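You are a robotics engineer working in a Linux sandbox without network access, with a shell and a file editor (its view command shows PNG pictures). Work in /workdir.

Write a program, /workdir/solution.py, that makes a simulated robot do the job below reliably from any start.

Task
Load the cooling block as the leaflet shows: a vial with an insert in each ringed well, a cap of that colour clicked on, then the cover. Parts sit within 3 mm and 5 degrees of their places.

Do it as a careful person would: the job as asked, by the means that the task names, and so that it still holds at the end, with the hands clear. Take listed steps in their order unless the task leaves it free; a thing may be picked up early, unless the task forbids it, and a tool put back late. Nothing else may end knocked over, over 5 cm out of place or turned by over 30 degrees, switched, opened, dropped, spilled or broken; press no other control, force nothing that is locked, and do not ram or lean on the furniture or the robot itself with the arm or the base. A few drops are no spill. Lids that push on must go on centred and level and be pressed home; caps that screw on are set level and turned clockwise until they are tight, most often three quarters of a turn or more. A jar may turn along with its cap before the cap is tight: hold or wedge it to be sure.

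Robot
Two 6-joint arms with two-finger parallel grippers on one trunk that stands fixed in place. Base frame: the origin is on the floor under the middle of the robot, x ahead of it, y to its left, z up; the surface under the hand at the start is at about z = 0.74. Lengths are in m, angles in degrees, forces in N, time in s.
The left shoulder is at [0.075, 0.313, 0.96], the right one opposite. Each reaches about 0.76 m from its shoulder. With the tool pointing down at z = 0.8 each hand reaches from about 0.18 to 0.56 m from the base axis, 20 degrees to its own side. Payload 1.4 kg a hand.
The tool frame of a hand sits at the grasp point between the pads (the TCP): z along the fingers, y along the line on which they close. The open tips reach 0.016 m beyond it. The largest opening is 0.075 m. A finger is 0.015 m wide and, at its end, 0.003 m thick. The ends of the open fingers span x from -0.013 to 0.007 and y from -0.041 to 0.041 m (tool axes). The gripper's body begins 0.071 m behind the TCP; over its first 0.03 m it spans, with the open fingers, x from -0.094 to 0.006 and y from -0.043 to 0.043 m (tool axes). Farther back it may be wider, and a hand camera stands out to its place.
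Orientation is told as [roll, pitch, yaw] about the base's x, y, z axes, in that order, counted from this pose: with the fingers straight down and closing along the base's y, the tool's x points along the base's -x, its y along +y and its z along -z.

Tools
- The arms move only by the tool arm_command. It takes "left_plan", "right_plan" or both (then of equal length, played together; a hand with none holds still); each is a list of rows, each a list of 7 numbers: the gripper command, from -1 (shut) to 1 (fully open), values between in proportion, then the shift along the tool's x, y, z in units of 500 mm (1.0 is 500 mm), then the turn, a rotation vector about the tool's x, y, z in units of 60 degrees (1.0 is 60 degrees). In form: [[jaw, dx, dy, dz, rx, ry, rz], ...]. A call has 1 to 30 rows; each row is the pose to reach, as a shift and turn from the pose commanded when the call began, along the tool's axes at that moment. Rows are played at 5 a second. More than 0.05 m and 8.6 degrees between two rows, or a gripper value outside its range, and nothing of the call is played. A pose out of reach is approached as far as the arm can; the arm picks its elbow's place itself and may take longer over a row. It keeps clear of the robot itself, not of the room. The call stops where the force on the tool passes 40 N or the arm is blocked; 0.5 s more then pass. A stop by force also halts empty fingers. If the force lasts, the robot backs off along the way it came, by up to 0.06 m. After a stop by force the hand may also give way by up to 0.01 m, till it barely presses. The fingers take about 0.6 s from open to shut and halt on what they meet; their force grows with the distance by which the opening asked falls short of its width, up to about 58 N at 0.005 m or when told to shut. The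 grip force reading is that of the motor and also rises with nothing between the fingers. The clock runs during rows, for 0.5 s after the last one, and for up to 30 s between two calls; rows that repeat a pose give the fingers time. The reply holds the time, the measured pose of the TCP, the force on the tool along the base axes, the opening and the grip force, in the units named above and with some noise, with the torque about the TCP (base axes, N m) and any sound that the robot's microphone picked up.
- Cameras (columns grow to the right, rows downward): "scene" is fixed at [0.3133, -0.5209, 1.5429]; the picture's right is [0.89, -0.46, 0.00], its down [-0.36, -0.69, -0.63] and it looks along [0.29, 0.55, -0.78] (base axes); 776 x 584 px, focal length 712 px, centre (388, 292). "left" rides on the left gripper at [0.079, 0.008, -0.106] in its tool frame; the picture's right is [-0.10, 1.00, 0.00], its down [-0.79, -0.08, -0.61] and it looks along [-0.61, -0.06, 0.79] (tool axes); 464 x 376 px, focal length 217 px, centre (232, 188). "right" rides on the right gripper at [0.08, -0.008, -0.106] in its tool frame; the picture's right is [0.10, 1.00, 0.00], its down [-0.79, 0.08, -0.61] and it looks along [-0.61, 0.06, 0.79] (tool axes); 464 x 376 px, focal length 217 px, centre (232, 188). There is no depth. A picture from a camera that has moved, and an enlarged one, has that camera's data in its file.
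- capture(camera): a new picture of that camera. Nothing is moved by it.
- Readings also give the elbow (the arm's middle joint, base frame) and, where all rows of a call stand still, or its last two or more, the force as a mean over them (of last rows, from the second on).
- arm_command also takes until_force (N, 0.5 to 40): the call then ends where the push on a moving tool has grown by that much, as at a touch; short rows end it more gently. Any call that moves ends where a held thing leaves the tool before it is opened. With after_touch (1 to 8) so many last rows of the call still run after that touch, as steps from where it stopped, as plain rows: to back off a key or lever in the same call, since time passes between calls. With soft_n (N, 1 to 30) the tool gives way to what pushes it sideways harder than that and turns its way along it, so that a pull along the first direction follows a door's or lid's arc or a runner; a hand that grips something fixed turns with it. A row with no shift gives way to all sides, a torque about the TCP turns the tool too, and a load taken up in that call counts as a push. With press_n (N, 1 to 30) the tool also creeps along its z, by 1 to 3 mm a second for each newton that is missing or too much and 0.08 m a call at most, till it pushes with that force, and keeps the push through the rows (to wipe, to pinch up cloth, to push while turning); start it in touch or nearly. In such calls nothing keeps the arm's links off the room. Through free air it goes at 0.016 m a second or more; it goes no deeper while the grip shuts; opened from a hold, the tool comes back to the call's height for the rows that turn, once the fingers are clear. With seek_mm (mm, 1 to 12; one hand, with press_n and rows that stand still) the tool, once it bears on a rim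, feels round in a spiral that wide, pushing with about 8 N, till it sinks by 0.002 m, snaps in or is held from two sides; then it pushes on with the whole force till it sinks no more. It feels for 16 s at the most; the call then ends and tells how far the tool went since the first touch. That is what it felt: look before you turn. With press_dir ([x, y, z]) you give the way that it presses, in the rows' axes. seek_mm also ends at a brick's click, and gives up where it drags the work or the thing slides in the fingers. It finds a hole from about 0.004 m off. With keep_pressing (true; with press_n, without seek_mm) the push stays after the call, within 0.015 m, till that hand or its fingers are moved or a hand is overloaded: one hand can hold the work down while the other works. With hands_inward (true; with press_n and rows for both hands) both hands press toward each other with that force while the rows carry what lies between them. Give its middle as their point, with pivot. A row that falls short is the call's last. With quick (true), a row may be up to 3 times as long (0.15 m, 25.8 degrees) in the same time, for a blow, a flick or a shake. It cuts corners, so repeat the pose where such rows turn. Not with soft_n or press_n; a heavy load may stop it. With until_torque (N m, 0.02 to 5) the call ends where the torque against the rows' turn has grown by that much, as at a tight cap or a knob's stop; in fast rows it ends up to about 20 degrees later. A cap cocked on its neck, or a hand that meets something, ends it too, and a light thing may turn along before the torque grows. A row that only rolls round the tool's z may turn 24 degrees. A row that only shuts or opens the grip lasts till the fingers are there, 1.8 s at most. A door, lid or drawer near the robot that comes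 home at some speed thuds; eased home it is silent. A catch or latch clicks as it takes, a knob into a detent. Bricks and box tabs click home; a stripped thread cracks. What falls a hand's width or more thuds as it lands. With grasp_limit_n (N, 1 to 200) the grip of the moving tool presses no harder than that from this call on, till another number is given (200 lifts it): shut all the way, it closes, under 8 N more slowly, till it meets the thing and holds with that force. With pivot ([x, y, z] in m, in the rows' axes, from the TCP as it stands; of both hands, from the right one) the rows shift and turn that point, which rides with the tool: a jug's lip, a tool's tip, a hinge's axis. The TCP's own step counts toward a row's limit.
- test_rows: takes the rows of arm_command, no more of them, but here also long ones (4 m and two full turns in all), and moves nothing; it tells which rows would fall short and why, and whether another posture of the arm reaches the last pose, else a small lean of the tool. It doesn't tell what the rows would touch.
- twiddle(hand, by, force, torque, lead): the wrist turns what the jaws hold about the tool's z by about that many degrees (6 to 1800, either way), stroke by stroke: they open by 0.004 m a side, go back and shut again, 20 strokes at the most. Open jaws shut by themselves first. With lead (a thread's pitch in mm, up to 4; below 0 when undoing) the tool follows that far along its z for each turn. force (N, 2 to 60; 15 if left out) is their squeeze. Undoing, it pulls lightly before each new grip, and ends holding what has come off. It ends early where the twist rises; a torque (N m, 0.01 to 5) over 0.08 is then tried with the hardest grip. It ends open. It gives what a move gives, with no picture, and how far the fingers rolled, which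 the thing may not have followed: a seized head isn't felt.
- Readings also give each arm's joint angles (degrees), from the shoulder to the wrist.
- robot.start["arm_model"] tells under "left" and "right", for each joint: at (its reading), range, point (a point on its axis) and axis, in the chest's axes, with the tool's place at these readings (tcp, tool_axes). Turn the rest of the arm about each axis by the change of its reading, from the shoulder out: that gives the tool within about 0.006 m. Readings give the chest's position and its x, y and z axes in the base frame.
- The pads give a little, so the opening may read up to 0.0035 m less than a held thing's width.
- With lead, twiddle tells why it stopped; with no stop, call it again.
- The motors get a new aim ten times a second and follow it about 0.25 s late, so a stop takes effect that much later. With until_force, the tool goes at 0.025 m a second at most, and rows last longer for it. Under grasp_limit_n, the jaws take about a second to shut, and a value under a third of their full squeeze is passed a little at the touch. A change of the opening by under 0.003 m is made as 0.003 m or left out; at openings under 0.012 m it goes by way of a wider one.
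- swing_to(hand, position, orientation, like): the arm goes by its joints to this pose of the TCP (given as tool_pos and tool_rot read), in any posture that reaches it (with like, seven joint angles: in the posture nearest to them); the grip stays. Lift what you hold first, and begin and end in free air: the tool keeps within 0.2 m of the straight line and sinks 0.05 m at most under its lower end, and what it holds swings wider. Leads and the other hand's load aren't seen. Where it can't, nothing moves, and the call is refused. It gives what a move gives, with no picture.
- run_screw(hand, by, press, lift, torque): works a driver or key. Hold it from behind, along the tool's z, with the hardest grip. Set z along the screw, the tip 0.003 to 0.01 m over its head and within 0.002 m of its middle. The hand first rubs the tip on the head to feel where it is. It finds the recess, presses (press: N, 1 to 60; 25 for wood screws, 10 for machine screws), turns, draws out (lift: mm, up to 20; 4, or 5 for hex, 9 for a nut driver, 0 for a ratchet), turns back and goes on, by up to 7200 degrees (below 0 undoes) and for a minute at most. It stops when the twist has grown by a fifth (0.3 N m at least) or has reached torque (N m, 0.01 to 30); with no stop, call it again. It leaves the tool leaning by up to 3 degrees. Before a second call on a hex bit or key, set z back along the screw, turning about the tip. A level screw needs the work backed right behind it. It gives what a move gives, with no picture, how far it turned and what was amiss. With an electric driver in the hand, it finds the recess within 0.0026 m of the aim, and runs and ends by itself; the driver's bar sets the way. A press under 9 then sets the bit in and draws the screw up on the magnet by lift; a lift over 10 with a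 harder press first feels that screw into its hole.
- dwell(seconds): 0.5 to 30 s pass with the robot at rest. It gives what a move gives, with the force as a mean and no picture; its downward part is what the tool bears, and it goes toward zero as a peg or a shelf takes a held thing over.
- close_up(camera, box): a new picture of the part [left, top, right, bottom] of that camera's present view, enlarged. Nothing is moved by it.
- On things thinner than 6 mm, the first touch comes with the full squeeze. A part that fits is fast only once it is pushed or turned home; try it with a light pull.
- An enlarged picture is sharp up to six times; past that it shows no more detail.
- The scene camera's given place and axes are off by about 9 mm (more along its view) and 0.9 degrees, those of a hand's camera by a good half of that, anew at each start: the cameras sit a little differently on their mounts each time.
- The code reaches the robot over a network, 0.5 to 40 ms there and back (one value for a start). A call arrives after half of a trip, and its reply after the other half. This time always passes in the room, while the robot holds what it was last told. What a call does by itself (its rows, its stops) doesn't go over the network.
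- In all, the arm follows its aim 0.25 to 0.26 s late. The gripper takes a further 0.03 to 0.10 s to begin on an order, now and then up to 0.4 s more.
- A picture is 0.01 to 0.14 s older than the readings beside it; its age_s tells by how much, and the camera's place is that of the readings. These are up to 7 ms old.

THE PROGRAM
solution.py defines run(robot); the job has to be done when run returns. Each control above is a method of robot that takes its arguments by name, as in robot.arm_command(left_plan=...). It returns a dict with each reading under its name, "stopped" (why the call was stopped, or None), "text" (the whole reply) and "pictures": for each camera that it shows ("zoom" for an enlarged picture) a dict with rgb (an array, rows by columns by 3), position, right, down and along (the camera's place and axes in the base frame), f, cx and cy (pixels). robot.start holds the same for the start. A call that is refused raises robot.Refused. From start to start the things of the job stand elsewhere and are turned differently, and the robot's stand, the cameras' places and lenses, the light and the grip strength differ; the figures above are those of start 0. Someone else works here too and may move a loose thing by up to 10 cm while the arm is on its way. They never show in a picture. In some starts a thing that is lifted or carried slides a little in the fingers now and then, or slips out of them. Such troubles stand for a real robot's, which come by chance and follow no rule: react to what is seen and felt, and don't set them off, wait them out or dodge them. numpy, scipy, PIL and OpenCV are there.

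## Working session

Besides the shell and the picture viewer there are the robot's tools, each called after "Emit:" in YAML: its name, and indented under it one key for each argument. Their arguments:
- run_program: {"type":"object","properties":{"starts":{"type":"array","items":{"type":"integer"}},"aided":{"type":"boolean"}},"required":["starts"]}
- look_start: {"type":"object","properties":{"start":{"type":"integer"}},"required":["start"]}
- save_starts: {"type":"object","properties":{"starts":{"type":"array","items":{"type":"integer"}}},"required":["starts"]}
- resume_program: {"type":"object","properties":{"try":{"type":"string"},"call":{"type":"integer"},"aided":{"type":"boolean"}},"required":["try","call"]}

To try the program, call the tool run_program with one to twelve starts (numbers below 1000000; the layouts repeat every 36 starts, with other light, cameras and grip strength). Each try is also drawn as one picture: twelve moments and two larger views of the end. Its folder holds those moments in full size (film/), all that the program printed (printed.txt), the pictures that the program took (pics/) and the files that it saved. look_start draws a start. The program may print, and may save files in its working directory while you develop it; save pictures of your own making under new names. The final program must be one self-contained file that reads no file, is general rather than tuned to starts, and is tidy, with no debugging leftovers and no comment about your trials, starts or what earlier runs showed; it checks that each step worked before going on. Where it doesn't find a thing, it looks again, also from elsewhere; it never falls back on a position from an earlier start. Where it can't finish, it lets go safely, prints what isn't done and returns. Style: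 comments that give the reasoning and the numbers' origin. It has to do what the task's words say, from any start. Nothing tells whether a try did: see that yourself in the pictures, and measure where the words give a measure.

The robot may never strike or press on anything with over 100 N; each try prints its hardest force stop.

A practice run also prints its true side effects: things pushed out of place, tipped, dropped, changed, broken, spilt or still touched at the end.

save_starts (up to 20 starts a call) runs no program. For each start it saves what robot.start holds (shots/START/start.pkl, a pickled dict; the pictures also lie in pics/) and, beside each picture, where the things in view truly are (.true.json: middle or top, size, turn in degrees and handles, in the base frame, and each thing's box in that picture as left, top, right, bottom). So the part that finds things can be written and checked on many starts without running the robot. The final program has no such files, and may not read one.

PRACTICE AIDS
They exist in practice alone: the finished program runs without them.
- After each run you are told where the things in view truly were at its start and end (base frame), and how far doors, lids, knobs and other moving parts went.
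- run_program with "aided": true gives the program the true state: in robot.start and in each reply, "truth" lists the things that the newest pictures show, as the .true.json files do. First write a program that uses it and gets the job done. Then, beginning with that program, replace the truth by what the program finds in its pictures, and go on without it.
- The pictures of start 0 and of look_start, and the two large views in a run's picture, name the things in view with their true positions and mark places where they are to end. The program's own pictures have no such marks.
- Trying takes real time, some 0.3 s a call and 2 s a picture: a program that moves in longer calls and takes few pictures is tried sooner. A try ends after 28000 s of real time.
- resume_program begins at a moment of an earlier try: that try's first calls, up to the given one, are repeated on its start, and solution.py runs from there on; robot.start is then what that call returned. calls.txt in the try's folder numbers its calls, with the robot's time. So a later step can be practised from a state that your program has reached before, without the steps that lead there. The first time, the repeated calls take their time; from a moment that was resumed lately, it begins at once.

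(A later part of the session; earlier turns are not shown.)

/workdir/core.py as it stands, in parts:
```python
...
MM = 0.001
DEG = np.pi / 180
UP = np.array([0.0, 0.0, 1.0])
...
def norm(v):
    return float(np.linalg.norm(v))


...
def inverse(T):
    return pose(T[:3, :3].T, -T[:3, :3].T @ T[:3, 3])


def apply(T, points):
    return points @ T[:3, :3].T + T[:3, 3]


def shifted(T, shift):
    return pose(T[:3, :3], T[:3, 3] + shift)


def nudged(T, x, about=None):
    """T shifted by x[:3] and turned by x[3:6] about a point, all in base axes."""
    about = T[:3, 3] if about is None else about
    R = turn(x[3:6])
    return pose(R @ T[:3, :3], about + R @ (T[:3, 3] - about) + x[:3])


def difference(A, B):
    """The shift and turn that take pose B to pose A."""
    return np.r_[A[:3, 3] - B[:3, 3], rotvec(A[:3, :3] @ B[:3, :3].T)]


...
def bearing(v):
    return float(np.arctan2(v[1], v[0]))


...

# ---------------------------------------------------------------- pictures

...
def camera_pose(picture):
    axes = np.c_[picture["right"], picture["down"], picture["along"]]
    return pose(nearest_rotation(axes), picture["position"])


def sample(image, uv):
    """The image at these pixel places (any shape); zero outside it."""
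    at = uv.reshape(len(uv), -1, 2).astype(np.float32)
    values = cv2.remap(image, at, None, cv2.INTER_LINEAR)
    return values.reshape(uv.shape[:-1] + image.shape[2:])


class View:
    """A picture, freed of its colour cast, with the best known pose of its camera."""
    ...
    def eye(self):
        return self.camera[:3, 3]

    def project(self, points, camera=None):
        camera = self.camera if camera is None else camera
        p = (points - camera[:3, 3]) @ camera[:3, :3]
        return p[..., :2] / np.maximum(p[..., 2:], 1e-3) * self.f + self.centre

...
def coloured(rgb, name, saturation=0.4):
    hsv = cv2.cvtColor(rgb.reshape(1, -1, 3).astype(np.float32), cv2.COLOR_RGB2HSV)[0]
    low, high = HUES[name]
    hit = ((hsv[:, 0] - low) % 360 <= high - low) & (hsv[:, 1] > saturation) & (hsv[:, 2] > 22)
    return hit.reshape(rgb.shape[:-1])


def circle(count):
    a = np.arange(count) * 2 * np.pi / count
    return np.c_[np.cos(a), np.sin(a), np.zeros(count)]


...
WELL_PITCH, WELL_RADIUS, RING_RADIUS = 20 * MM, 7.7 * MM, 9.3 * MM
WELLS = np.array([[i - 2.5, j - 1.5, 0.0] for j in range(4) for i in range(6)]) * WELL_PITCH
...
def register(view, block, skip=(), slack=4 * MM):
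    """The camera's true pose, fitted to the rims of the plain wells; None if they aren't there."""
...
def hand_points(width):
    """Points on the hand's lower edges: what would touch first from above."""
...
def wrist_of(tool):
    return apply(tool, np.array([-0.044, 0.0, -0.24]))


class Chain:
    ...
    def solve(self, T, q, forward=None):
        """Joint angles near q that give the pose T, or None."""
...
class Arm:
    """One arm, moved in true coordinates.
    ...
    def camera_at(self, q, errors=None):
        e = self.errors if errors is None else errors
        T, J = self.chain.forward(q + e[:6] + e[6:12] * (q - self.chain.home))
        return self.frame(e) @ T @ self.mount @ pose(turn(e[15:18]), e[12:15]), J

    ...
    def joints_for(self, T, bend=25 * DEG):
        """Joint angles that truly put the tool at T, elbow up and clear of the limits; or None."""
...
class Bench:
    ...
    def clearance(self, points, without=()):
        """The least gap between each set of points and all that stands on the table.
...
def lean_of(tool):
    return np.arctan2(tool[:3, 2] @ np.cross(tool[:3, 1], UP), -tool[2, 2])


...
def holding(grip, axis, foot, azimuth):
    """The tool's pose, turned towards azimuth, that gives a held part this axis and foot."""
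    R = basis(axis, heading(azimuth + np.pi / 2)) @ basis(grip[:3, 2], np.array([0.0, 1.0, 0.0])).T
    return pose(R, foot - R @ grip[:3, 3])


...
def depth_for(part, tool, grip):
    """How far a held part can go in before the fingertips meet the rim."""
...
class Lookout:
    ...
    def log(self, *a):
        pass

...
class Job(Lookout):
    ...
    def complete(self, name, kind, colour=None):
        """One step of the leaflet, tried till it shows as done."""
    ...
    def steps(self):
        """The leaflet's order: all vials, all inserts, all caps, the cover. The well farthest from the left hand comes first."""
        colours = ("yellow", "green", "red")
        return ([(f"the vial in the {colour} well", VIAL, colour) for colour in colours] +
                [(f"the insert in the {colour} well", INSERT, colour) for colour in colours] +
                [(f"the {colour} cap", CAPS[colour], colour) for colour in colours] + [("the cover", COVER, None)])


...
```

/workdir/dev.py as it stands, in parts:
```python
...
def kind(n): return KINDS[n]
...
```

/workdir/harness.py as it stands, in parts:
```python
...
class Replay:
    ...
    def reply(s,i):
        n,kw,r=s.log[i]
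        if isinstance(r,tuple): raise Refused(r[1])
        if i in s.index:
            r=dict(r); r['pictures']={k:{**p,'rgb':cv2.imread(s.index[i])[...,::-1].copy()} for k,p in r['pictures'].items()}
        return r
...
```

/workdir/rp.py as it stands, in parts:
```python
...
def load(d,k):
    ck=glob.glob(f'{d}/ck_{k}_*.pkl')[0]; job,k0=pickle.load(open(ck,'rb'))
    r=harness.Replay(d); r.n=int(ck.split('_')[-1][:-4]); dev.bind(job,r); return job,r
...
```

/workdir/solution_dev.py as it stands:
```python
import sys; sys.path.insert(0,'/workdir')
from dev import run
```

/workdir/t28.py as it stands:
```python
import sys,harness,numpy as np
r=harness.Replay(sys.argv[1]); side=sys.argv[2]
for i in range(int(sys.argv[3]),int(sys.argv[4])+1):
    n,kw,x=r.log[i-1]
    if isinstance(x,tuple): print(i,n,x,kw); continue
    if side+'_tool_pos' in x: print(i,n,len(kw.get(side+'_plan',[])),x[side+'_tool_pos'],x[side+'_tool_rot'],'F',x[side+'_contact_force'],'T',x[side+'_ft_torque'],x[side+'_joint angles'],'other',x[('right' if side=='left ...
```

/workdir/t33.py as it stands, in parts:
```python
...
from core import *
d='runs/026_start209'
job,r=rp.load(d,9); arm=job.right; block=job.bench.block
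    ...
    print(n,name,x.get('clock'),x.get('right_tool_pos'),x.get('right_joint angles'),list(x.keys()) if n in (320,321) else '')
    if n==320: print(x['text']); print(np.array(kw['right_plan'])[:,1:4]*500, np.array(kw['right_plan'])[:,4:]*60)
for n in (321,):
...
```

```bash
cd /workdir && cat > t34.py <<'E'
import sys,numpy as np,pickle,glob,core,dev,harness,viz,cv2,rp
from core import *
d='runs/026_start209'
job,r=rp.load(d,9); arm=job.right; block=job.bench.block
print(np.degrees(arm.chain.limits))
for n,x in ((318,[7.77,3.09,11.15,21.26,-35.61,-2.11]),(321,[16.24,9.96,49.09,105.45,-154.14,2.32]),(324,[-9,-9.83,-1.9,0.08,-2.29,-2.29]),(327,[-4.17,-7.27,-1.37,3.41,-6.43,-5.15])):
    pic=r.reply(n-1)['pictures']['zoom']
    q=arm.chain.solve(camera_pose(pic)@inverse(arm.mount),np.radians([34,63,41,41,70,-22]))
    C=nudged(arm.camera_at(q)[0],np.array(x)/1000)
    qt=arm.chain.solve(C,q,arm.camera_at)
    print(n,np.degrees(q),None if qt is None else np.degrees(qt))
for n in (310,317,320,323,326,329):
    x=r.log[n-1][2]; print(n,x['clock'],x['right_contact_force'],x['right_mean force'],x['right_elbow'],len(r.log[n-1][1]['right_plan']))
E
python t34.py; sed -n 315,325p runs/026_start209/calls.txt | cut -c1-150
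```

```text
[[-148.  173.]
 [ -88.  118.]
 [   2.  175.]
 [ -88.   88.]
 [   2.  178.]
 [-118.  118.]]
318 [ 33.69  62.89  42.22  40.58  69.99 -21.97] [ 33.53  63.21  39.2   40.94  70.05 -22.07]
321 [ 34.79  78.12  23.97  47.09  73.14 -19.46] [ 34.7   66.22  37.21  35.13  73.01 -19.64]
324 [ 34.72  71.39  28.17  39.68  74.53 -18.19] [ 34.43  63.4   44.45  31.35  74.45 -18.36]
327 [ 36.6   68.33  30.07  48.64  83.82 -18.28] [ 36.24  62.84  41.2   42.61  83.82 -18.37]
310 402.2 [-0.8, -0.8, -2.3] [-1.68, -1.27, -2.79] [0.2341, -0.1869, 1.1449] 5
317 412.9 [6.7, 3.7, 0.2] [2.99, 1.95, -0.84] [0.273, -0.1579, 1.0782] 22
320 419.7 [5.9, 3.9, -2.4] [-1.04, -0.41, -0.56] [0.2899, -0.1399, 1.0071] 15
323 428.3 [6.6, 1.9, 4.4] [0.57, -1.36, 3.0] [0.283, -0.1449, 1.0389] 24
326 435.4 [2.8, -1.7, 7.2] [0.02, -3.04, 6.94] [0.2741, -0.141, 1.054] 13
329 441.5 [1.5, -2.7, 9.9] [-0.09, -4.56, 9.22] [0.276, -0.14, 1.048] 12
315 407.8 s arm_command
316 407.8 s close_up
317 412.9 s arm_command
318 412.9 s close_up
319 413.0 s close_up
320 419.7 s arm_command
321 419.7 s close_up
322 419.8 s close_up
323 428.3 s arm_command
324 428.3 s close_up
325 428.4 s close_up
```

```bash
cd /workdir && cat > solution.py <<'E'
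import time
def run(robot):
    def show(tag):
        r=robot.capture(camera='left')
        print(tag,[(t.get('name'),t.get('middle'),t.get('turn')) for t in r['truth'] if 'cover' in str(t.get('name')) ] if isinstance(r['truth'],list) else r['truth'])
    show('0')
    for k in range(3):
        r=robot.dwell(seconds=1.0); print(r['right_tool_pos'],r['right_joint angles'],r['right_contact_force'],r['right_ft_torque']); show(k)
    robot.capture(camera='scene'); robot.capture(camera='right')
E
```

```text
(no output)
```

Emit:
resume_program:
  try: "runs/026_start209"
  call: 320
  aided: true

```text
start 209: the program ran to its end; ended at 424 s after 9 calls; force stops 0; side effects: wv cover is still touched; picture: runs/027_start209/film.png
truly, at the start (base frame, m): amber vial middle [0.569, 0.318, 0.77], turned -91.0 degrees; vial insert middle [0.525, 0.319, 0.768], turned -91.0 degrees; amber vial middle [0.568, 0.273, 0.77], turned -91.0 degrees; vial insert middle [0.524, 0.274, 0.768], turned -91.0 degrees; amber vial middle [0.568, 0.228, 0.77], turned -91.0 degrees; vial insert middle [0.524, 0.229, 0.768], turned -91.0 degrees; clear block cover middle [0.546, -0.075, 0.78], turned 13.0 degrees; red snap cap middle [0.484, 0.229, 0.752], turned -91.0 degrees; yellow snap cap middle [0.485, 0.319, 0.752], turned -91.0 degrees; green snap cap middle [0.482, 0.287, 0.752], turned 108.0 degrees; vial cooling block middle [0.54, 0.09, 0.753], turned -90.0 degrees; vial board middle [0.532, 0.274, 0.752], turned -91.0 degrees; cover board middle [0.547, -0.129, 0.744], turned -85.0 degrees
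truly, at the end (base frame, m): amber vial middle [0.509, 0.059, 0.771], turned -121.0 degrees; amber vial middle [0.509, 0.139, 0.771], turned -83.0 degrees; amber vial middle [0.55, 0.1, 0.77], turned -99.0 degrees; clear block cover middle [0.558, 0.105, 0.832], turned 92.0 degrees; red snap cap middle [0.509, 0.138, 0.79], turned -93.0 degrees; yellow snap cap middle [0.55, 0.1, 0.79], turned -112.0 degrees; green snap cap middle [0.508, 0.059, 0.79], turned 77.0 degrees; vial cooling block middle [0.54, 0.09, 0.753], turned -90.0 degrees; vial board middle [0.533, 0.274, 0.752], turned -90.0 degrees; vial set leaflet middle [0.79, 0.049, 0.873], turned -104.0 degrees; cover board middle [0.547, -0.13, 0.744], turned -85.0 degrees; yellow duster middle [0.658, 0.496, 0.757], its own corners [[0.551, 0.566, 0.741], [0.555, 0.463, 0.741], [0.747, 0.487, 0.741], [0.698, 0.605, 0.741]], 33% lying open
0 [('clear block cover', None, None), ('cover board', None, None)]
[0.5753, 0.0996, 0.8444] [34.8, 77.1, 0.0, 19.3, 42.8, 73.1, -19.5] [4.4, 2.3, 3.6] [0.09, 0.07, -0.03]
0 [('clear block cover', None, None), ('cover board', None, None)]
[0.5832, 0.1045, 0.8583] [34.7, 76.3, 0.0, 19.3, 40.6, 72.9, -19.4] [4.0, 2.0, 5.0] [0.18, 0.08, -0.06]
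1 [('clear block cover', None, None), ('cover board', None, None)]
[0.5832, 0.1044, 0.8583] [34.7, 76.3, 0.0, 19.4, 40.6, 72.9, -19.4] [4.9, 2.4, 4.1] [0.17, 0.13, -0.04]
2 [('clear block cover', None, None), ('cover board', None, None)]
```

```bash
cd /workdir && cp solution_dev.py solution.py; python t28.py runs/026_start174 right 355 368 | cut -c1-160; python - <<'E'
import harness,numpy as np,glob
# least elbow reading per run and arm
for d in sorted(glob.glob('runs/02[46]_*')):
    try: r=harness.Replay(d)
    except Exception as e: continue
    out=[]
    for side in ('left','right'):
        e=[(x[side+'_joint angles'][3],i+1) for i,(n,kw,x) in enumerate(r.log) if isinstance(x,dict) and side+'_joint angles' in x]
        out.append(sorted(e)[:1])
    print(d,out)
E
```

```text
355 arm_command 5 [0.5646, -0.146, 0.8874] [-1.8, -36.7, -52.3] F [-0.8, -0.1, -1.0] T [0.0, 0.0, 0.02] [23.8, 62.3, 0.0, 32.9, 76.9, 126.0, 74.2] other [0.3, -
356 arm_command 26 [0.5348, 0.0844, 0.8834] [2.0, -39.1, 55.1] F [-3.5, -2.7, -1.7] T [0.02, -0.01, -0.05] [36.3, 59.9, 0.0, 42.3, 40.7, 76.3, -14.9] other [-0.
359 arm_command 12 [0.536, 0.0832, 0.8408] [2.2, -40.4, 55.5] F [0.0, 0.4, 0.4] T [-0.1, 0.07, 0.03] [36.0, 59.6, 0.0, 53.2, 29.1, 75.4, -15.3] other [0.1, -0.6
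362 arm_command 7 [0.5363, 0.0815, 0.8413] [2.2, -40.6, 55.6] F [-0.8, 0.0, -1.1] T [0.03, -0.03, -0.01] [35.7, 59.2, 0.0, 53.9, 28.6, 75.1, -15.5] other [-0.4,
363 arm_command 10 [0.5362, 0.0806, 0.8322] [2.3, -40.6, 55.5] F [-2.0, 0.0, -0.3] T [0.01, -0.06, -0.02] [35.7, 59.4, 0.0, 55.6, 26.7, 75.1, -15.5] other [0.8,
366 arm_command 9 [0.5376, 0.082, 0.8228] [2.3, -40.8, 55.5] F [3.6, 2.4, 1.7] T [-0.04, -0.02, -0.06] [35.7, 60.6, 0.0, 55.6, 25.4, 75.1, -15.4] other [0.5, -0
367 arm_command 3 [0.5375, 0.0821, 0.8227] [2.4, -40.4, 55.4] F [-2.7, -1.1, 0.5] T [0.03, -0.04, 0.0] [35.7, 61.0, 0.0, 54.6, 26.4, 75.1, -15.4] other [-0.6, 0
368 arm_command 3 [0.5383, 0.0827, 0.8232] [2.3, -40.7, 55.5] F [-1.3, 0.6, -0.1] T [0.0, 0.04, -0.02] [35.7, 61.0, 0.0, 54.7, 26.0, 75.1, -15.4] other [-1.3, 0
runs/024_start127 [[(24.5, 190)], [(46.4, 54)]]
runs/024_start146 [[(44.7, 64)], [(38.9, 403)]]
runs/024_start147 [[(39.5, 356)], [(51.9, 46)]]
runs/024_start148 [[(22.6, 117)], [(55.7, 51)]]
runs/024_start149 [[(53.1, 140)], [(48.0, 48)]]
runs/024_start150 [[(41.3, 62)], [(40.8, 336)]]
runs/024_start153 [[(41.4, 93)], [(40.1, 52)]]
runs/024_start154 [[(39.6, 67)], [(40.5, 52)]]
runs/024_start155 [[(38.9, 63)], [(39.3, 413)]]
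runs/024_start156 [[(48.2, 291)], [(39.5, 428)]]
runs/024_start157 [[(41.3, 168)], [(40.7, 492)]]
runs/024_start173 [[(49.7, 61)], [(40.8, 1248)]]
runs/026_start163 [[(24.8, 133)], [(45.7, 49)]]
runs/026_start174 [[(40.2, 60)], [(32.9, 355)]]
runs/026_start176 [[(45.6, 334)], [(56.8, 50)]]
runs/026_start179 [[(55.7, 3)], [(59.5, 49)]]
runs/026_start180 [[(41.8, 29)], [(23.2, 455)]]
runs/026_start181 [[(49.5, 150)], [(56.9, 49)]]
runs/026_start184 [[(22.8, 163)], [(57.4, 48)]]
runs/026_start190 [[(41.4, 132)], [(40.3, 57)]]
runs/026_start191 [[(40.7, 66)], [(52.5, 53)]]
runs/026_start192 [[(50.2, 285)], [(51.5, 45)]]
runs/026_start193 [[(43.0, 191)], [(58.9, 51)]]
runs/026_start209 [[(50.4, 63)], [(18.3, 348)]]
```

```bash
cd /workdir && cat > solution.py <<'E'
import sys; sys.path.insert(0,'/workdir')
import time
def run(robot):
    def show(tag):
        r=robot.capture(camera='left'); p=robot.capture(camera='right')['pictures']['right']
        print(tag,[{k:v for k,v in t.items() if k not in('box','name','size')} for t in r['truth'] if 'clear' in str(t.get('name')) ],p['position'],p['along'])
    print(robot.start['right_tool_pos'],robot.start['right_joint angles'])
    show('0')
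    for k in range(4):
        r=robot.dwell(seconds=0.5); print(r['right_tool_pos'],r['right_joint angles'],r['right_contact_force'],r['right_ft_torque']); show(k)
E
python - <<'E'
import harness,numpy as np
np.set_printoptions(precision=1,suppress=True,linewidth=200)
r=harness.Replay('runs/026_start209')
a=np.array(r.log[316][1]['right_plan']); print(np.c_[a[:,1:4]*500,a[:,4:]*60])
E
```

```text
[[   2.7    1.6    6.7    0.1    1.3    0.3]
 [  -8.4   26.4   14.4   -1.5   -0.7   -3.4]
 [ -22.6   51.3   20.3   -3.2   -3.2   -7.1]
 [ -34.1   76.1   28.1   -4.9   -5.1  -11.2]
 [ -34.1   76.1   28.1   -4.9   -5.1  -11.2]
 [ -45.8  101.4   35.8   -6.6   -7.1  -15. ]
 [ -57.6  126.9   43.6   -8.4   -9.   -18.7]
 [ -69.5  152.5   51.4  -10.2  -11.   -22.4]
 [ -69.5  152.5   51.4  -10.2  -11.   -22.4]
 [ -81.5  178.3   59.1  -12.   -12.9  -26.2]
 [ -93.6  204.3   66.8  -13.8  -14.9  -29.9]
 [-105.7  230.5   74.4  -15.7  -16.8  -33.7]
 [-105.7  230.5   74.4  -15.7  -16.8  -33.7]
 [-117.9  256.8   82.   -17.6  -18.7  -37.4]
 [-130.2  283.3   89.4  -19.5  -20.6  -41.2]
 [-142.5  310.    96.9  -21.4  -22.5  -44.9]
 [-141.1  309.3   97.3  -21.4  -22.1  -44.9]
 [-153.5  336.   104.6  -23.4  -24.   -48.6]
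 [-166.   363.   111.9  -25.4  -25.9  -52.4]
 [-178.7  390.2  118.9  -27.4  -27.8  -56.1]
 [-178.7  390.2  118.9  -27.4  -27.8  -56.1]
 [-178.7  390.2  118.9  -27.4  -27.8  -56.1]]
```

Emit:
resume_program:
  try: "runs/026_start209"
  call: 317
  aided: true

```text
start 209: the program ran to its end; ended at 417 s after 14 calls; force stops 0; side effects: wv cover is still touched; picture: runs/028_start209/film.png
truly, at the start (base frame, m): amber vial middle [0.569, 0.318, 0.77], turned -91.0 degrees; vial insert middle [0.525, 0.319, 0.768], turned -91.0 degrees; amber vial middle [0.568, 0.273, 0.77], turned -91.0 degrees; vial insert middle [0.524, 0.274, 0.768], turned -91.0 degrees; amber vial middle [0.568, 0.228, 0.77], turned -91.0 degrees; vial insert middle [0.524, 0.229, 0.768], turned -91.0 degrees; clear block cover middle [0.546, -0.075, 0.78], turned 13.0 degrees; red snap cap middle [0.484, 0.229, 0.752], turned -91.0 degrees; yellow snap cap middle [0.485, 0.319, 0.752], turned -91.0 degrees; green snap cap middle [0.482, 0.287, 0.752], turned 108.0 degrees; vial cooling block middle [0.54, 0.09, 0.753], turned -90.0 degrees; vial board middle [0.532, 0.274, 0.752], turned -91.0 degrees; cover board middle [0.547, -0.129, 0.744], turned -85.0 degrees
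truly, at the end (base frame, m): amber vial middle [0.51, 0.06, 0.77], turned -116.0 degrees; amber vial middle [0.51, 0.14, 0.771], turned -83.0 degrees; amber vial middle [0.55, 0.1, 0.77], turned -99.0 degrees; clear block cover middle [0.533, 0.084, 0.826], turned 94.0 degrees; red snap cap middle [0.51, 0.14, 0.79], turned -92.0 degrees; yellow snap cap middle [0.55, 0.1, 0.79], turned -112.0 degrees; green snap cap middle [0.51, 0.06, 0.79], turned 81.0 degrees; vial cooling block middle [0.54, 0.09, 0.753], turned -90.0 degrees; vial board middle [0.533, 0.274, 0.752], turned -90.0 degrees; cover board middle [0.547, -0.13, 0.744], turned -85.0 degrees; vial set leaflet middle [0.79, 0.049, 0.873], turned -104.0 degrees; yellow duster middle [0.658, 0.496, 0.757], its own corners [[0.551, 0.566, 0.741], [0.555, 0.463, 0.741], [0.747, 0.487, 0.741], [0.698, 0.605, 0.741]], 33% lying open
[0.5425, 0.0715, 0.8568] [33.7, 63.4, 0.0, 41.1, 41.2, 70.0, -22.0]
0 [{'centre': [0.544, 0.091, 0.847], 'yaw': 93.0, 'tilt': 2, 'foot_top_z': [0.809, 0.886]}] [ 0.492  -0.0475  0.8873] [ 0.3787  0.8965 -0.2297]
[0.5408, 0.0715, 0.8533] [33.8, 63.7, 0.0, 41.1, 41.4, 70.1, -22.0] [-4.1, -3.0, -1.4] [0.04, 0.02, 0.01]
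0 [{'centre': [0.533, 0.084, 0.826], 'yaw': 94.0, 'tilt': 1, 'foot_top_z': [0.79, 0.862]}] [ 0.4911 -0.0472  0.8852] [ 0.377   0.8954 -0.237 ]
[0.541, 0.0713, 0.8538] [33.8, 63.7, 0.0, 41.1, 41.4, 70.1, -22.0] [4.9, 3.8, -1.1] [0.0, 0.09, -0.02]
1 [{'centre': [0.533, 0.084, 0.826], 'yaw': 94.0, 'tilt': 1, 'foot_top_z': [0.79, 0.862]}] [ 0.4913 -0.0472  0.8856] [ 0.3773  0.8956 -0.2358]
[0.541, 0.0713, 0.8537] [33.8, 63.7, 0.0, 41.1, 41.4, 70.1, -22.0] [4.5, 3.6, -0.6] [-0.01, 0.05, -0.04]
2 [{'centre': [0.533, 0.084, 0.826], 'yaw': 94.0, 'tilt': 1, 'foot_top_z': [0.789, 0.862]}] [ 0.4912 -0.0472  0.8856] [ 0.3772  0.8956 -0.2359]
[0.5409, 0.0713, 0.8537] [33.8, 63.7, 0.0, 41.1, 41.4, 70.1, -22.0] [4.1, 3.2, -0.8] [-0.03, 0.05, -0.02]
3 [{'centre': [0.533, 0.084, 0.826], 'yaw': 94.0, 'tilt': 1, 'foot_top_z': [0.789, 0.862]}] [ 0.4912 -0.0472  0.8856] [ 0.3772  0.8956 -0.236 ]
```

```bash
cd /workdir && cp solution_dev.py solution.py; ls runs/028_start209/pics | head -30; cat > t35.py <<'E'
import sys,numpy as np,pickle,glob,core,dev,harness,viz,cv2,rp,json
from core import *
d='runs/026_start209'
job,r=rp.load(d,9); arm=job.right; block=job.bench.block
ims=[]
for f in sorted(glob.glob('runs/028_start209/pics/*_right.png'))[:4]:
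    pic=json.load(open(f[:-4]+'.json')); pic['rgb']=cv2.imread(f)[...,::-1].copy()
    q=arm.chain.solve(camera_pose(pic)@inverse(arm.mount),np.radians([34,63,41,41,70,-22]))
    C0=arm.camera_at(q)[0]; best=None
    rng=np.random.default_rng(0)
    for k in range(300):
        C=nudged(C0,np.r_[rng.normal(size=3)*.015,rng.normal(size=3)*.01])
        v=View(pic,C,arm.cast); c=register(v,block,job.bench.rings.values(),6*MM)
        if c is None: continue
        v.camera=c; s=0
        for colour,well in job.bench.rings.items():
            s+=coloured(sample(v.rgb,v.project(apply(block,WELLS[well]+RING_RADIUS*circle(36)))),colour,.2).sum()
        if best is None or s>best[0]: best=s,c
    if best: print(f,np.degrees(q),best[0],'true-model',difference(best[1],C0)*1000,pic.get('age_s'))
    ims.append(pic['rgb'])
cv2.imwrite('v/m.png',np.hstack(ims)[...,::-1])
E
python t35.py
```

```text
359_left.json
359_left.png
360_right.json
360_right.png
362_left.json
362_left.png
363_right.json
363_right.png
365_left.json
365_left.png
366_right.json
366_right.png
368_left.json
368_left.png
369_right.json
369_right.png
371_left.json
371_left.png
372_right.json
372_right.png
runs/028_start209/pics/360_right.png [ 33.66  62.94  42.19  40.6   69.99 -21.99] 54 true-model [  7.54   2.8   10.54  19.7  -31.15  -0.24] 0.025
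runs/028_start209/pics/363_right.png [ 33.77  63.34  41.93  40.9   70.12 -21.99] 66 true-model [-0.91 -3.34  0.21 -0.85 -1.3  -1.51] 0.029
runs/028_start209/pics/366_right.png [ 33.75  63.33  41.85  40.93  70.09 -21.98] 64 true-model [-1.14 -3.29 -0.11 -2.4  -0.37 -1.39] 0.033
runs/028_start209/pics/369_right.png [ 33.76  63.3   41.91  40.91  70.09 -21.98] 65 true-model [-1.13 -3.25 -0.16 -2.41 -0.51 -1.59] 0.037
```

```bash
cd /workdir && cat > t36.py <<'E'
import sys,numpy as np,pickle,glob,core,dev,harness,viz,cv2,rp
from core import *
d=sys.argv[1]; job,r=rp.load(d,int(sys.argv[2])); upto=int(sys.argv[3])
play=core.Arm.play
def p(self,poses,**o):
    play(self,poses,**o)
    qa=self.chain.solve(poses[-1],self.q)
    print(r.n,self.side,len(poses),'aim',poses[-1][:3,3]*1000,'read-aim',difference(self.read,poses[-1])*1000,'q',np.degrees(self.q),'q-aim',None if qa is None else np.degrees(self.q-qa))
    if r.n>=upto: raise EOFError
core.Arm.play=p
try: job.complete(*job.steps()[int(sys.argv[2])])
except EOFError as e: print(e)
E
python t36.py runs/026_start209 9 321; python t36.py runs/026_start174 9 362
```

```text
299 left 6 aim [510.36 141.14 855.26] read-aim [-1.16  0.46 -4.36  2.99  7.58  0.65] q [19.14 38.69 82.67 36.28 90.37  4.73] q-aim [ 0.01  0.42  0.23 -0.18  0.04  0.01]
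302 right 14 aim [543.65 -81.23 836.5 ] read-aim [-1.35  2.23  1.4   4.62 -2.25  5.31] q [ 33.08  47.45  76.57  27.63 126.04  33.41] q-aim [ 0.22 -0.38  0.36 -0.21 -0.21  0.  ]
304 right 7 aim [543.53 -80.47 822.08] read-aim [ 0.27  1.37  4.02  6.19 -5.7   0.93] q [ 33.01  48.96  76.63  26.21 126.04  32.99] q-aim [ 0.07 -0.45 -0.08  0.2  -0.13  0.13]
306 right 7 aim [542.86 -80.83 802.04] read-aim [ 1.04  1.53  3.56 10.4  -2.29  2.34] q [ 33.01  51.06  77.76  23.12 126.11  32.89] q-aim [-0.05 -0.31 -0.35  0.36 -0.45  0.1 ]
307 right 6 aim [542.86 -80.83 802.04] read-aim [ 0.94  1.93  3.16  7.95 -0.38  3.46] q [ 33.08  51.21  77.54  23.31 126.18  32.87] q-aim [ 0.01 -0.15 -0.57  0.54 -0.37  0.08]
308 right 11 aim [545.23 -77.95 831.7 ] read-aim [ -5.43  -3.45 -12.6  -15.45  27.63  -0.07] q [ 33.06  49.78  76.34  27.33 126.09  32.91] q-aim [-0.02  1.03  0.6   0.22 -0.09  0.04]
309 right 11 aim [541.04 -80.59 885.55] read-aim [ -5.04  -3.01 -11.95 -17.07  27.69   3.14] q [ 33.05  45.81  70.15  38.92 125.95  32.78] q-aim [-0.01  0.78  0.88  0.18 -0.15 -0.13]
310 right 5 aim [536.93 -82.98 888.07] read-aim [-2.43 -0.92 -7.07 -1.53 16.06  2.79] q [ 32.98  45.39  68.93  41.   125.49  32.8 ] q-aim [-0.07  0.45  0.48 -0.03 -0.46  0.02]
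315 left 3 aim [387.27 204.98 846.51] read-aim [ 2.13  0.32  2.39 -3.18 -4.48  4.31] q [ 13.08   5.57 134.36   7.77  79.03 -18.49] q-aim [-0.2  -0.11 -0.4   0.22 -0.12  0.09]
317 right 22 aim [545.59  76.52 867.92] read-aim [ -2.99  -5.02 -11.02 -22.41  30.38 -10.75] q [ 33.68  63.43  41.11  41.2   69.99 -22.01] q-aim [-0.16  1.07 -0.45  1.41  0.38  0.35]
320 right 15 aim [552.92  84.93 811.84] read-aim [ -5.82  -4.43 -15.24 -31.21  35.4   -2.55] q [ 34.82  79.81  20.51  49.02  73.19 -19.46] q-aim [ 0.07  3.48 -4.59  3.79  0.37 -0.02]
323 right 24 aim [552.52  88.71 819.53] read-aim [ 20.78   5.29  35.67  63.75 -93.5   -4.63] q [ 34.74  72.61  25.7   41.08  74.52 -18.23] q-aim [-0.71 -2.51 -0.27 -3.56 -0.2  -0.41]

339 left 6 aim [504.53 136.75 860.57] read-aim [-1.13  0.55 -4.67  3.2   7.92 -0.13] q [21.06 31.36 95.79 22.59 93.81  4.61] q-aim [-0.01  0.5   0.17 -0.16 -0.01 -0.03]
342 right 22 aim [ 568.74 -155.4   846.21] read-aim [-0.24  0.9   2.99  3.97 -0.83 10.03] q [ 23.17  57.13  52.03  59.83 126.92  73.1 ] q-aim [ 0.02 -0.69  0.61 -0.47 -0.31 -0.66]
344 right 7 aim [ 568.19 -150.37  833.54] read-aim [ 0.31  0.37  3.56  4.66 -7.28 -3.08] q [ 23.67  59.76  49.72  60.94 127.13  74.19] q-aim [ 0.   -0.48  0.12  0.06 -0.06  0.26]
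346 right 4 aim [ 568.08 -146.73  836.29] read-aim [-0.38 -1.07  0.21  6.81  1.36 -3.34] q [ 23.91  60.09  49.17  61.47 127.11  74.5 ] q-aim [-0.21 -0.37  0.57 -0.26 -0.4   0.05]
347 right 6 aim [ 567.55 -148.7   814.63] read-aim [ 1.65  0.7   5.17 11.34 -8.67 -6.18] q [ 23.83  60.99  51.29  58.19 127.13  74.47] q-aim [-0.12 -0.39 -0.48  0.42 -0.38  0.42]
348 right 6 aim [ 567.55 -148.7   814.63] read-aim [ 1.45  0.6   3.67  9.72 -6.45 -3.11] q [ 23.85  61.12  51.41  57.99 127.17  74.22] q-aim [-0.11 -0.27 -0.37  0.22 -0.34  0.17]
349 right 11 aim [ 569.89 -147.72  845.13] read-aim [ -2.99   0.32 -10.83  -1.1   21.88   2.07] q [ 23.87  60.86  48.04  62.4  126.71  74.27] q-aim [ 0.03  1.17 -0.03  0.1  -0.46  0.05]
350 right 10 aim [ 565.98 -147.79  884.56] read-aim [-1.28 -0.11 -4.56 -0.33  9.1   0.9 ] q [ 23.85  61.43  36.42  74.21 126.5   74.2 ] q-aim [-0.02  0.07  0.82 -0.45 -0.22 -0.07]
353 left 3 aim [387.64 203.12 852.5 ] read-aim [ 0.16 -0.02  0.3  -2.29 -0.26  1.38] q [ 13.97   3.71 136.13   6.01  80.03 -18.78] q-aim [-0.08 -0.02 -0.04  0.03 -0.14  0.05]
355 right 5 aim [ 564.24 -148.12  885.82] read-aim [ 0.36  2.12  1.58 10.62 -2.09  1.88] q [ 23.89  62.32  32.88  76.85 125.98  74.21] q-aim [ 0.04 -0.05 -0.38  0.08 -0.52  0.01]
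356 right 26 aim [536.2   86.25 885.56] read-aim [ -1.4   -1.85  -2.16 -18.83   9.   -13.68] q [ 36.35  59.92  42.32  40.72  76.32 -14.88] q-aim [ 0.17  0.55 -1.06  1.46  0.99  0.42]
359 right 12 aim [534.38  81.99 838.07] read-aim [ 1.62  1.21  2.73  5.18 -5.   -0.94] q [ 35.97  59.6   53.19  29.09  75.38 -15.28] q-aim [-0.    0.06 -0.55  0.08  0.    0.06]
362 right 7 aim [537.75  79.46 846.33] read-aim [-1.45  2.04 -5.03 -0.35  4.52  2.96] q [ 35.76  59.19  53.94  28.64  75.09 -15.48] q-aim [ 0.2   0.6  -0.08 -0.29 -0.11  0.09]
```

```bash
cd /workdir && grep -h "insert shows\|empty shows" runs/026_start190/log.txt runs/026_start181/log.txt | tr '\n' ' '; echo; awk '/step 7/{f=1} /step 8/{f=0} f' runs/026_start191/log.txt | cut -c1-170 | sed 's/  */ /g'; echo; awk '/step 4/{f=1} /step 5/{f=0} f' runs/026_start180/log.txt | cut -c1-190 | sed 's/  */ /g' | grep -v "board\|reversed\|at grasp"
```

```text
[94] empty shows 72.0 [122] empty shows 67.5 [188] empty shows 63.5 [213] insert shows 243.0 [239] insert shows 248.5 [265] insert shows 246.0 [97] empty shows 51.5 [129] empty shows 50.5 [199] empty shows 65.5 [223] insert shows 252.0 [251] insert shows 248.0 [275] insert shows 239.0 
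[265] #### step 7 the green cap 294
[265] == pick green cap az -28.4 lean 32.0 0.0256 [ 3.5 0. 13. ] gap 6.7 cost 1.3
[268] board 0.879 [239] [-3.44 0.86 -2.73 7.56 0.62 5.38]
[268] look green cap True 0.942 [104] [ 0.4 -0.23 -0.29 -0.64 5.86 -0. ]
[268] reversed -27
[270] board 0.678 [202] [ 0.07 -1.92 -1.55 -2.52 3.94 -6.99]
[270] look green cap True 0 [104] [0. 0. 0. 0. 0. 0.]
[270] TROUBLE the green cap it isn't where it was
[276] placed [0. 0.] [105 104] [0. 0. 0. 0. 0. 0.]
[285] survey [0.44 0.09 0.74] True [('red cap', 1, [0.44, 0.045, 0.753]), ('green cap', 1, [0.457, 0.112, 0.753])]
[285] == pick green cap az 4.7 lean 32.0 0.0256 [ 1. 0. 13.] gap 0.724 cost 6.2
[287] board 0.902 [215] [-2.36 -0.99 -2.5 11.32 3.4 6.03]
[287] look green cap True 0.904 [104] [ 0.28 0.02 -0.4 -2.12 2.44 -0. ]
[287] reversed -27
[289] board 0.722 [205] [ 2. 1.6 -1.44 1.02 -0.62 0.89]
[289] look green cap True 0.962 [105] [-1.98 -0.49 0.84 4.74 -6.93 0. ]
[290] at grasp [ 0.22 0.09 -0.48 -1.03 2.34 -0.03]
[291] grip 14.6
[293] way in: az -43.5 lean 32.5
[296] held [0.84 0.72] [64 25] [ -0.56 0.14 -1.97 -22.34 -11.87 14.07]
[296] reversed -19
[296] vial [0.88 0.74] [ 97 115] [ 0.11 0.11 0. -10.91 3.63 -0. ]
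[296] error [-0.77 0.13 40.05] turn [ 0.6 -1.48 -0. ] [ 0.6 -0.2 0.2]
[299] held [0.85 0.67] [62 18] [ 0.04 0.15 -0.07 -4.74 0.74 2.94]
[299] vial [0.79 0.66] [ 80 115] [-0.08 0.11 0. -8.36 8.43 0. ]
[299] error [-1.45 -1.07 3.94] turn [ 0.38 -0.33 -0. ] [0.1 0.3 0.6]
[302] held [0.84 0.68] [61 19] [ 0.02 -0.03 -0.05 -1.4 2.1 0.86]
[302] vial [0.7 0.62] [ 76 103] [-0.59 0.08 0.03 49.92 60.44 -0. ]
[302] error [-0.7 0.99 -0.22] turn [-0.28 -0.56 -0. ] [-0.7 0.3 1.3]
[306] held [0.85 0.58] [62 19] [-0.05 -0.04 0.04 2.3 -3.46 -1.4 ]
[306] vial [0.77 0.68] [ 82 111] [ 0.41 -0.49 0. 24.03 20.76 -0. ]
[306] error [ 4.39 -0.34 1.53] turn [-0.72 -0.63 0. ] [-0.9 0.7 2.2]
[309] held [0.87 0.68] [62 19] [ 0.07 0.04 -0.04 -7.69 4.28 4.75]
[309] vial [0.69 0.7 ] [ 77 113] [ 0.39 -0.04 0.01 8.57 -49.3 0. ]
[309] error [ 4.23 -0.45 1.44] turn [ 0.23 -0.46 -0. ] [ 1.4 -1. 0.4]
[312] held [0.9 0.62] [62 16] [-0.02 -0.03 -0.04 2.9 -4.63 -1.76]
[312] vial [0.88 0.62] [ 66 105] [ -0.22 0.28 0. -2.6 -11.64 0. ]
[312] error [-2.59 1.32 0.11] turn [ 0.33 0.13 -0. ] [ 1.2 -1. 0.6]
[315] held [0.82 0.55] [60 22] [-0.09 0.01 0.15 -0.14 -2.46 0.11]
[315] vial [0.83 0.68] [ 84 110] [-0.15 -0.12 0. -6.91 -6.58 0. ]
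[315] error [-1.19 -0.68 4.61] turn [-0.13 -0.22 0. ] [-2.6 1.8 -0.2]
[318] held [0.82 0.63] [61 19] [ 0.08 0.12 -0.16 -3.81 -3.25 2.37]
[318] vial [0.8 0.62] [ 74 103] [-0.29 0.36 0.02 52.92 49.67 -0. ]
[318] error [-0.64 1.12 -0.14] turn [-0.43 -0.8 -0. ] [-1. 1. 1.8]
[322] held [0.89 0.79] [61 14] [ 0.08 -0.01 -0.07 6.95 6.8 -4.34]
[322] error [-0.86 1.48 -5.99] turn [0.28 0.78 0. ] [-2.1 1.5 1.2]
[322] in after 8
[323] push 6 False [-1.3 0.9 5.7]
[324] push 12 False [ 0.2 0.1 13.1]
[325] push 16 True [ 0. 1. 14.8]
[326] down [-3.2 0.68 -6.72] [-1.9 2.1 -0.4]
[330] placed [0.98 0.93] [104 104] [ -1.26 1.35 0.18 -39.66 -39.69 0. ]
[336] placed [0.96 0.96] [104 104] [ -1.25 1.37 0.19 -35.27 -38.01 0. ]

[215] #### step 4 the insert in the green well 249
[215] == pick insert az -11.5 lean 32.0 0.0179 [ 1. 0. 13.] gap 27.0 cost 0.333
[218] look insert True 0.978 [92] [-0.8 0.12 0.57 -6.8 -7.58 0. ]
[220] look insert True 0.85 [107] [-0.51 0.11 0.86 -5.79 -5.48 0. ]
[224] grip 6.6
[226] TROUBLE the insert in the green well as it is held it can't be put in
[227] TROUBLE the insert in the green well as it is held it can't be put in
[228] set down [324.45 64.7 787.31] az -41.7 lean 32.6 [-0.03 0.02 1. ]
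[232] down [ 2.54 -1.31 -0.65 -10.88 -17.08 -0.09]
[246] survey [0.33 0.06 0.74] False [('insert', 1, [0.532, 0.158, 0.769]), ('insert', 1, [0.334, 0.058, 0.76]), ('red cap', 1, [0.498, 0.094, 0.752]), ('yellow cap', 1, [0.493, 0.204, 0.752]
[246] == pick insert az -16.7 lean 32.0 0.0179 [ 1. 0. 13.] gap 26.2 cost 0.333
[248] look insert True 1.0 [92] [ -0.66 0.1 0.36 -0.92 -10.98 0. ]
[250] look insert True 0.893 [103] [-0.2 0. 0.51 -5.88 -9.75 -0. ]
[255] grip 6.6
[261] TROUBLE the insert in the green well as it is held it can't be put in
[262] TROUBLE the insert in the green well as it is held it can't be put in
[263] set down [286.62 23.87 787.43] az -50.6 lean 32.4 [-0.02 0.02 1. ]
[267] down [ 2.6 -3.75 0.82 -19.86 -16.55 -2.42]
[281] survey [0.29 0.02 0.74] False [('insert', 1, [0.334, 0.058, 0.76]), ('insert', 1, [0.295, 0.015, 0.759]), ('red cap', 1, [0.498, 0.094, 0.752]), ('yellow cap', 1, [0.493, 0.204, 0.752]
[281] == pick insert az -41.5 lean 32.0 0.0179 [ 1. 0. 13.] gap 41.1 cost 0.333
[283] look insert False 1.0 [144] [ 0.05 0.33 0.57 -9.33 -8.45 0. ]
[285] look insert False 1.0 [144] [-0.57 0.7 -0.14 -6.94 -7.45 -0. ]
[289] grip 6.3
[295] way in: az -36.2 lean 31.2
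[298] held [0.93 0.87] [97 95] [-0.78 -0.03 2. 0.27 41.05 -0.17]
[298] vial [0.9 0.88] [ 96 107] [-0.15 0.17 0. -7.25 -2.74 0. ]
[298] error [ 0.63 0.37 15.55] turn [1.52 1.86 0. ] [-0.6 1.4 0.7]
[301] held [0.92 0.91] [73 75] [-0.04 0.03 -0.13 -0.47 -5. 0.31]
[301] vial [0.87 0.82] [ 91 106] [-0.07 0.21 0. 0.14 0.04 0. ]
[301] error [-0.51 0.34 0.42] turn [ 0.22 0.04 -0. ] [-1. 0.4 0.5]
[305] held [1. 0.86] [54 57] [-0.05 0.01 -0.03 -0.69 -2.49 0.45]
[305] error [-0.53 0.1 -6.51] turn [ 0.23 0.11 -0. ] [ 0.5 -0.8 0.8]
[305] in after 2
[306] down [ 0.09 0.64 -28.54] [-1.3 -0.9 0.8]
[310] insert shows 222.0
```

```bash
cd /workdir && cat > t37.py <<'E'
import sys,numpy as np,core,dev,rp
from core import *
job,r=rp.load('runs/026_start180',4)
wi=core.way_in
def way_in(arm,part,grip,mouth,host,strained):
    T=wi(arm,part,grip,mouth,host,strained)
    natural = bearing(mouth - arm.shoulder)
    print(r.n,strained,T is not None,mouth,difference(arm.bias,np.eye(4))*1000)
    if r.n>=215:
      for swing in (5,-5,-15):
        T2=holding(grip, UP, mouth, natural + swing * DEG); hand = hand_points(2 * part.kind.radius + 8 * MM)
        depth = depth_for(part, T2, grip); gap = part.bench.clearance(apply(T2, hand) - depth * UP, without=[part, host])
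        qs=[arm.joints_for(shifted(T2,z*UP),0) for z in (0,.06)]
        print('   ',swing,lean_of(T2)/DEG,depth*1000,gap*1000,[None if q is None else np.degrees(q[2]).round(1) for q in qs],norm(wrist_of(T2)-arm.shoulder))
    return T
core.way_in=way_in
try: job.complete(*job.steps()[4])
except EOFError as e: print(e)
E
python t37.py 2>&1 | head -40
```

```text
215 False False [ 0.51 -0.09  0.79] [-2.63  1.69  0.33 -0.82  1.82 -6.07]
    5 27.631112902772657 28.0 36.777490498222754 [np.float64(31.7), None] 0.537479776056779
    -5 27.63111290277266 28.0 37.137728044926064 [np.float64(31.8), None] 0.537479776056779
    -15 27.631112902772657 28.0 33.52105551253149 [np.float64(28.3), None] 0.5400553155505919
215 False False [ 0.51 -0.09  0.79] [-2.63  1.69  0.33 -0.82  1.82 -6.07]
    5 28.0005624035564 28.0 36.753635095151466 [np.float64(33.8), None] 0.5358306712756137
    -5 28.0005624035564 28.0 37.215486870763826 [np.float64(33.9), None] 0.5358306712756137
    -15 28.0005624035564 28.0 33.55221356478149 [np.float64(30.8), None] 0.5384666033134821
215 False False [ 0.51 -0.09  0.79] [-2.63  1.69  0.33 -0.82  1.82 -6.07]
    5 27.72347016092261 28.0 36.77147668426657 [np.float64(32.2), None] 0.5370675032452995
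    -5 27.723470160922613 28.0 37.15715908112804 [np.float64(32.3), None] 0.5370675032452994
    -15 27.723470160922613 28.0 33.52881441888328 [np.float64(29.0), None] 0.5396581162713999
215 False False [ 0.51 -0.09  0.79] [-2.63  1.69  0.33 -0.82  1.82 -6.07]
    5 27.54996545539615 28.0 36.78280186659255 [np.float64(31.2), None] 0.5378420187142143
    -5 27.54996545539615 28.0 37.12065990567052 [np.float64(31.3), None] 0.5378420187142143
    -15 27.54996545539615 28.0 33.51425516329383 [np.float64(27.7), None] 0.5404043273003714
215 False False [ 0.51 -0.09  0.79] [-2.63  1.69  0.33 -0.82  1.82 -6.07]
    5 28.05604092589954 28.0 36.75009940561545 [np.float64(34.1), None] 0.5355830525927573
    -5 28.05604092589954 28.0 37.22717019302764 [np.float64(34.2), None] 0.5355830525927574
    -15 28.05604092589954 28.0 33.55691994653912 [np.float64(31.2), None] 0.5382280753843095
215 False False [ 0.51 -0.09  0.79] [-2.63  1.69  0.33 -0.82  1.82 -6.07]
    5 27.94506679182691 28.0 36.757184096966654 [np.float64(33.5), None] 0.5360783718459783
    -5 27.945066791826914 28.0 37.20380159637419 [np.float64(33.6), None] 0.5360783718459784
    -15 27.94506679182691 28.0 33.54751285496695 [np.float64(30.5), None] 0.5387052160447535
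215 False False [ 0.51 -0.09  0.79] [-2.63  1.69  0.33 -0.82  1.82 -6.07]
    5 23.63111290277266 28.0 37.026763145210666 [None, None] 0.5553315471918934
    -5 23.63111290277266 28.0 36.30431031813025 [None, None] 0.5553315471918934
    -15 23.63111290277266 28.0 33.20682334452913 [None, None] 0.5572695140970326
215 False True [ 0.51 -0.09  0.79] [-2.63  1.69  0.33 -0.82  1.82 -6.07]
    5 31.631112902772646 28.0 36.54942452911187 [np.float64(48.6), np.float64(33.1)] 0.5196496341221747
    -5 31.631112902772646 28.0 37.52965403325205 [np.float64(48.7), np.float64(33.2)] 0.5196496341221747
    -15 31.631112902772646 28.0 33.07733970944215 [np.float64(46.6), np.float64(29.2)] 0.5228924420133997
226 False False [ 0.51 -0.09  0.79] [ -1.09  -1.75   4.03 -12.48  -1.24  -9.97]
    5 30.505059892960297 28.0 36.47469756979035 [np.float64(41.2), None] 0.5238942708126524
    -5 30.505059892960297 28.0 37.640635368499645 [np.float64(41.3), None] 0.5240004847773061
    -15 30.505059892960297 28.0 33.08633555022623 [np.float64(38.7), None] 0.5271834866682722
226 True False [ 0.51 -0.09  0.79] [ -1.09  -1.75   4.03 -12.48  -1.24  -9.97]
    5 30.505059892960297 28.0 36.47469756979035 [np.float64(41.2), None] 0.5238942708126524
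    -5 30.505059892960297 28.0 37.640635368499645 [np.float64(41.3), None] 0.5240004847773061
    -15 30.505059892960297 28.0 33.08633555022623 [np.float64(38.7), None] 0.5271834866682722
```

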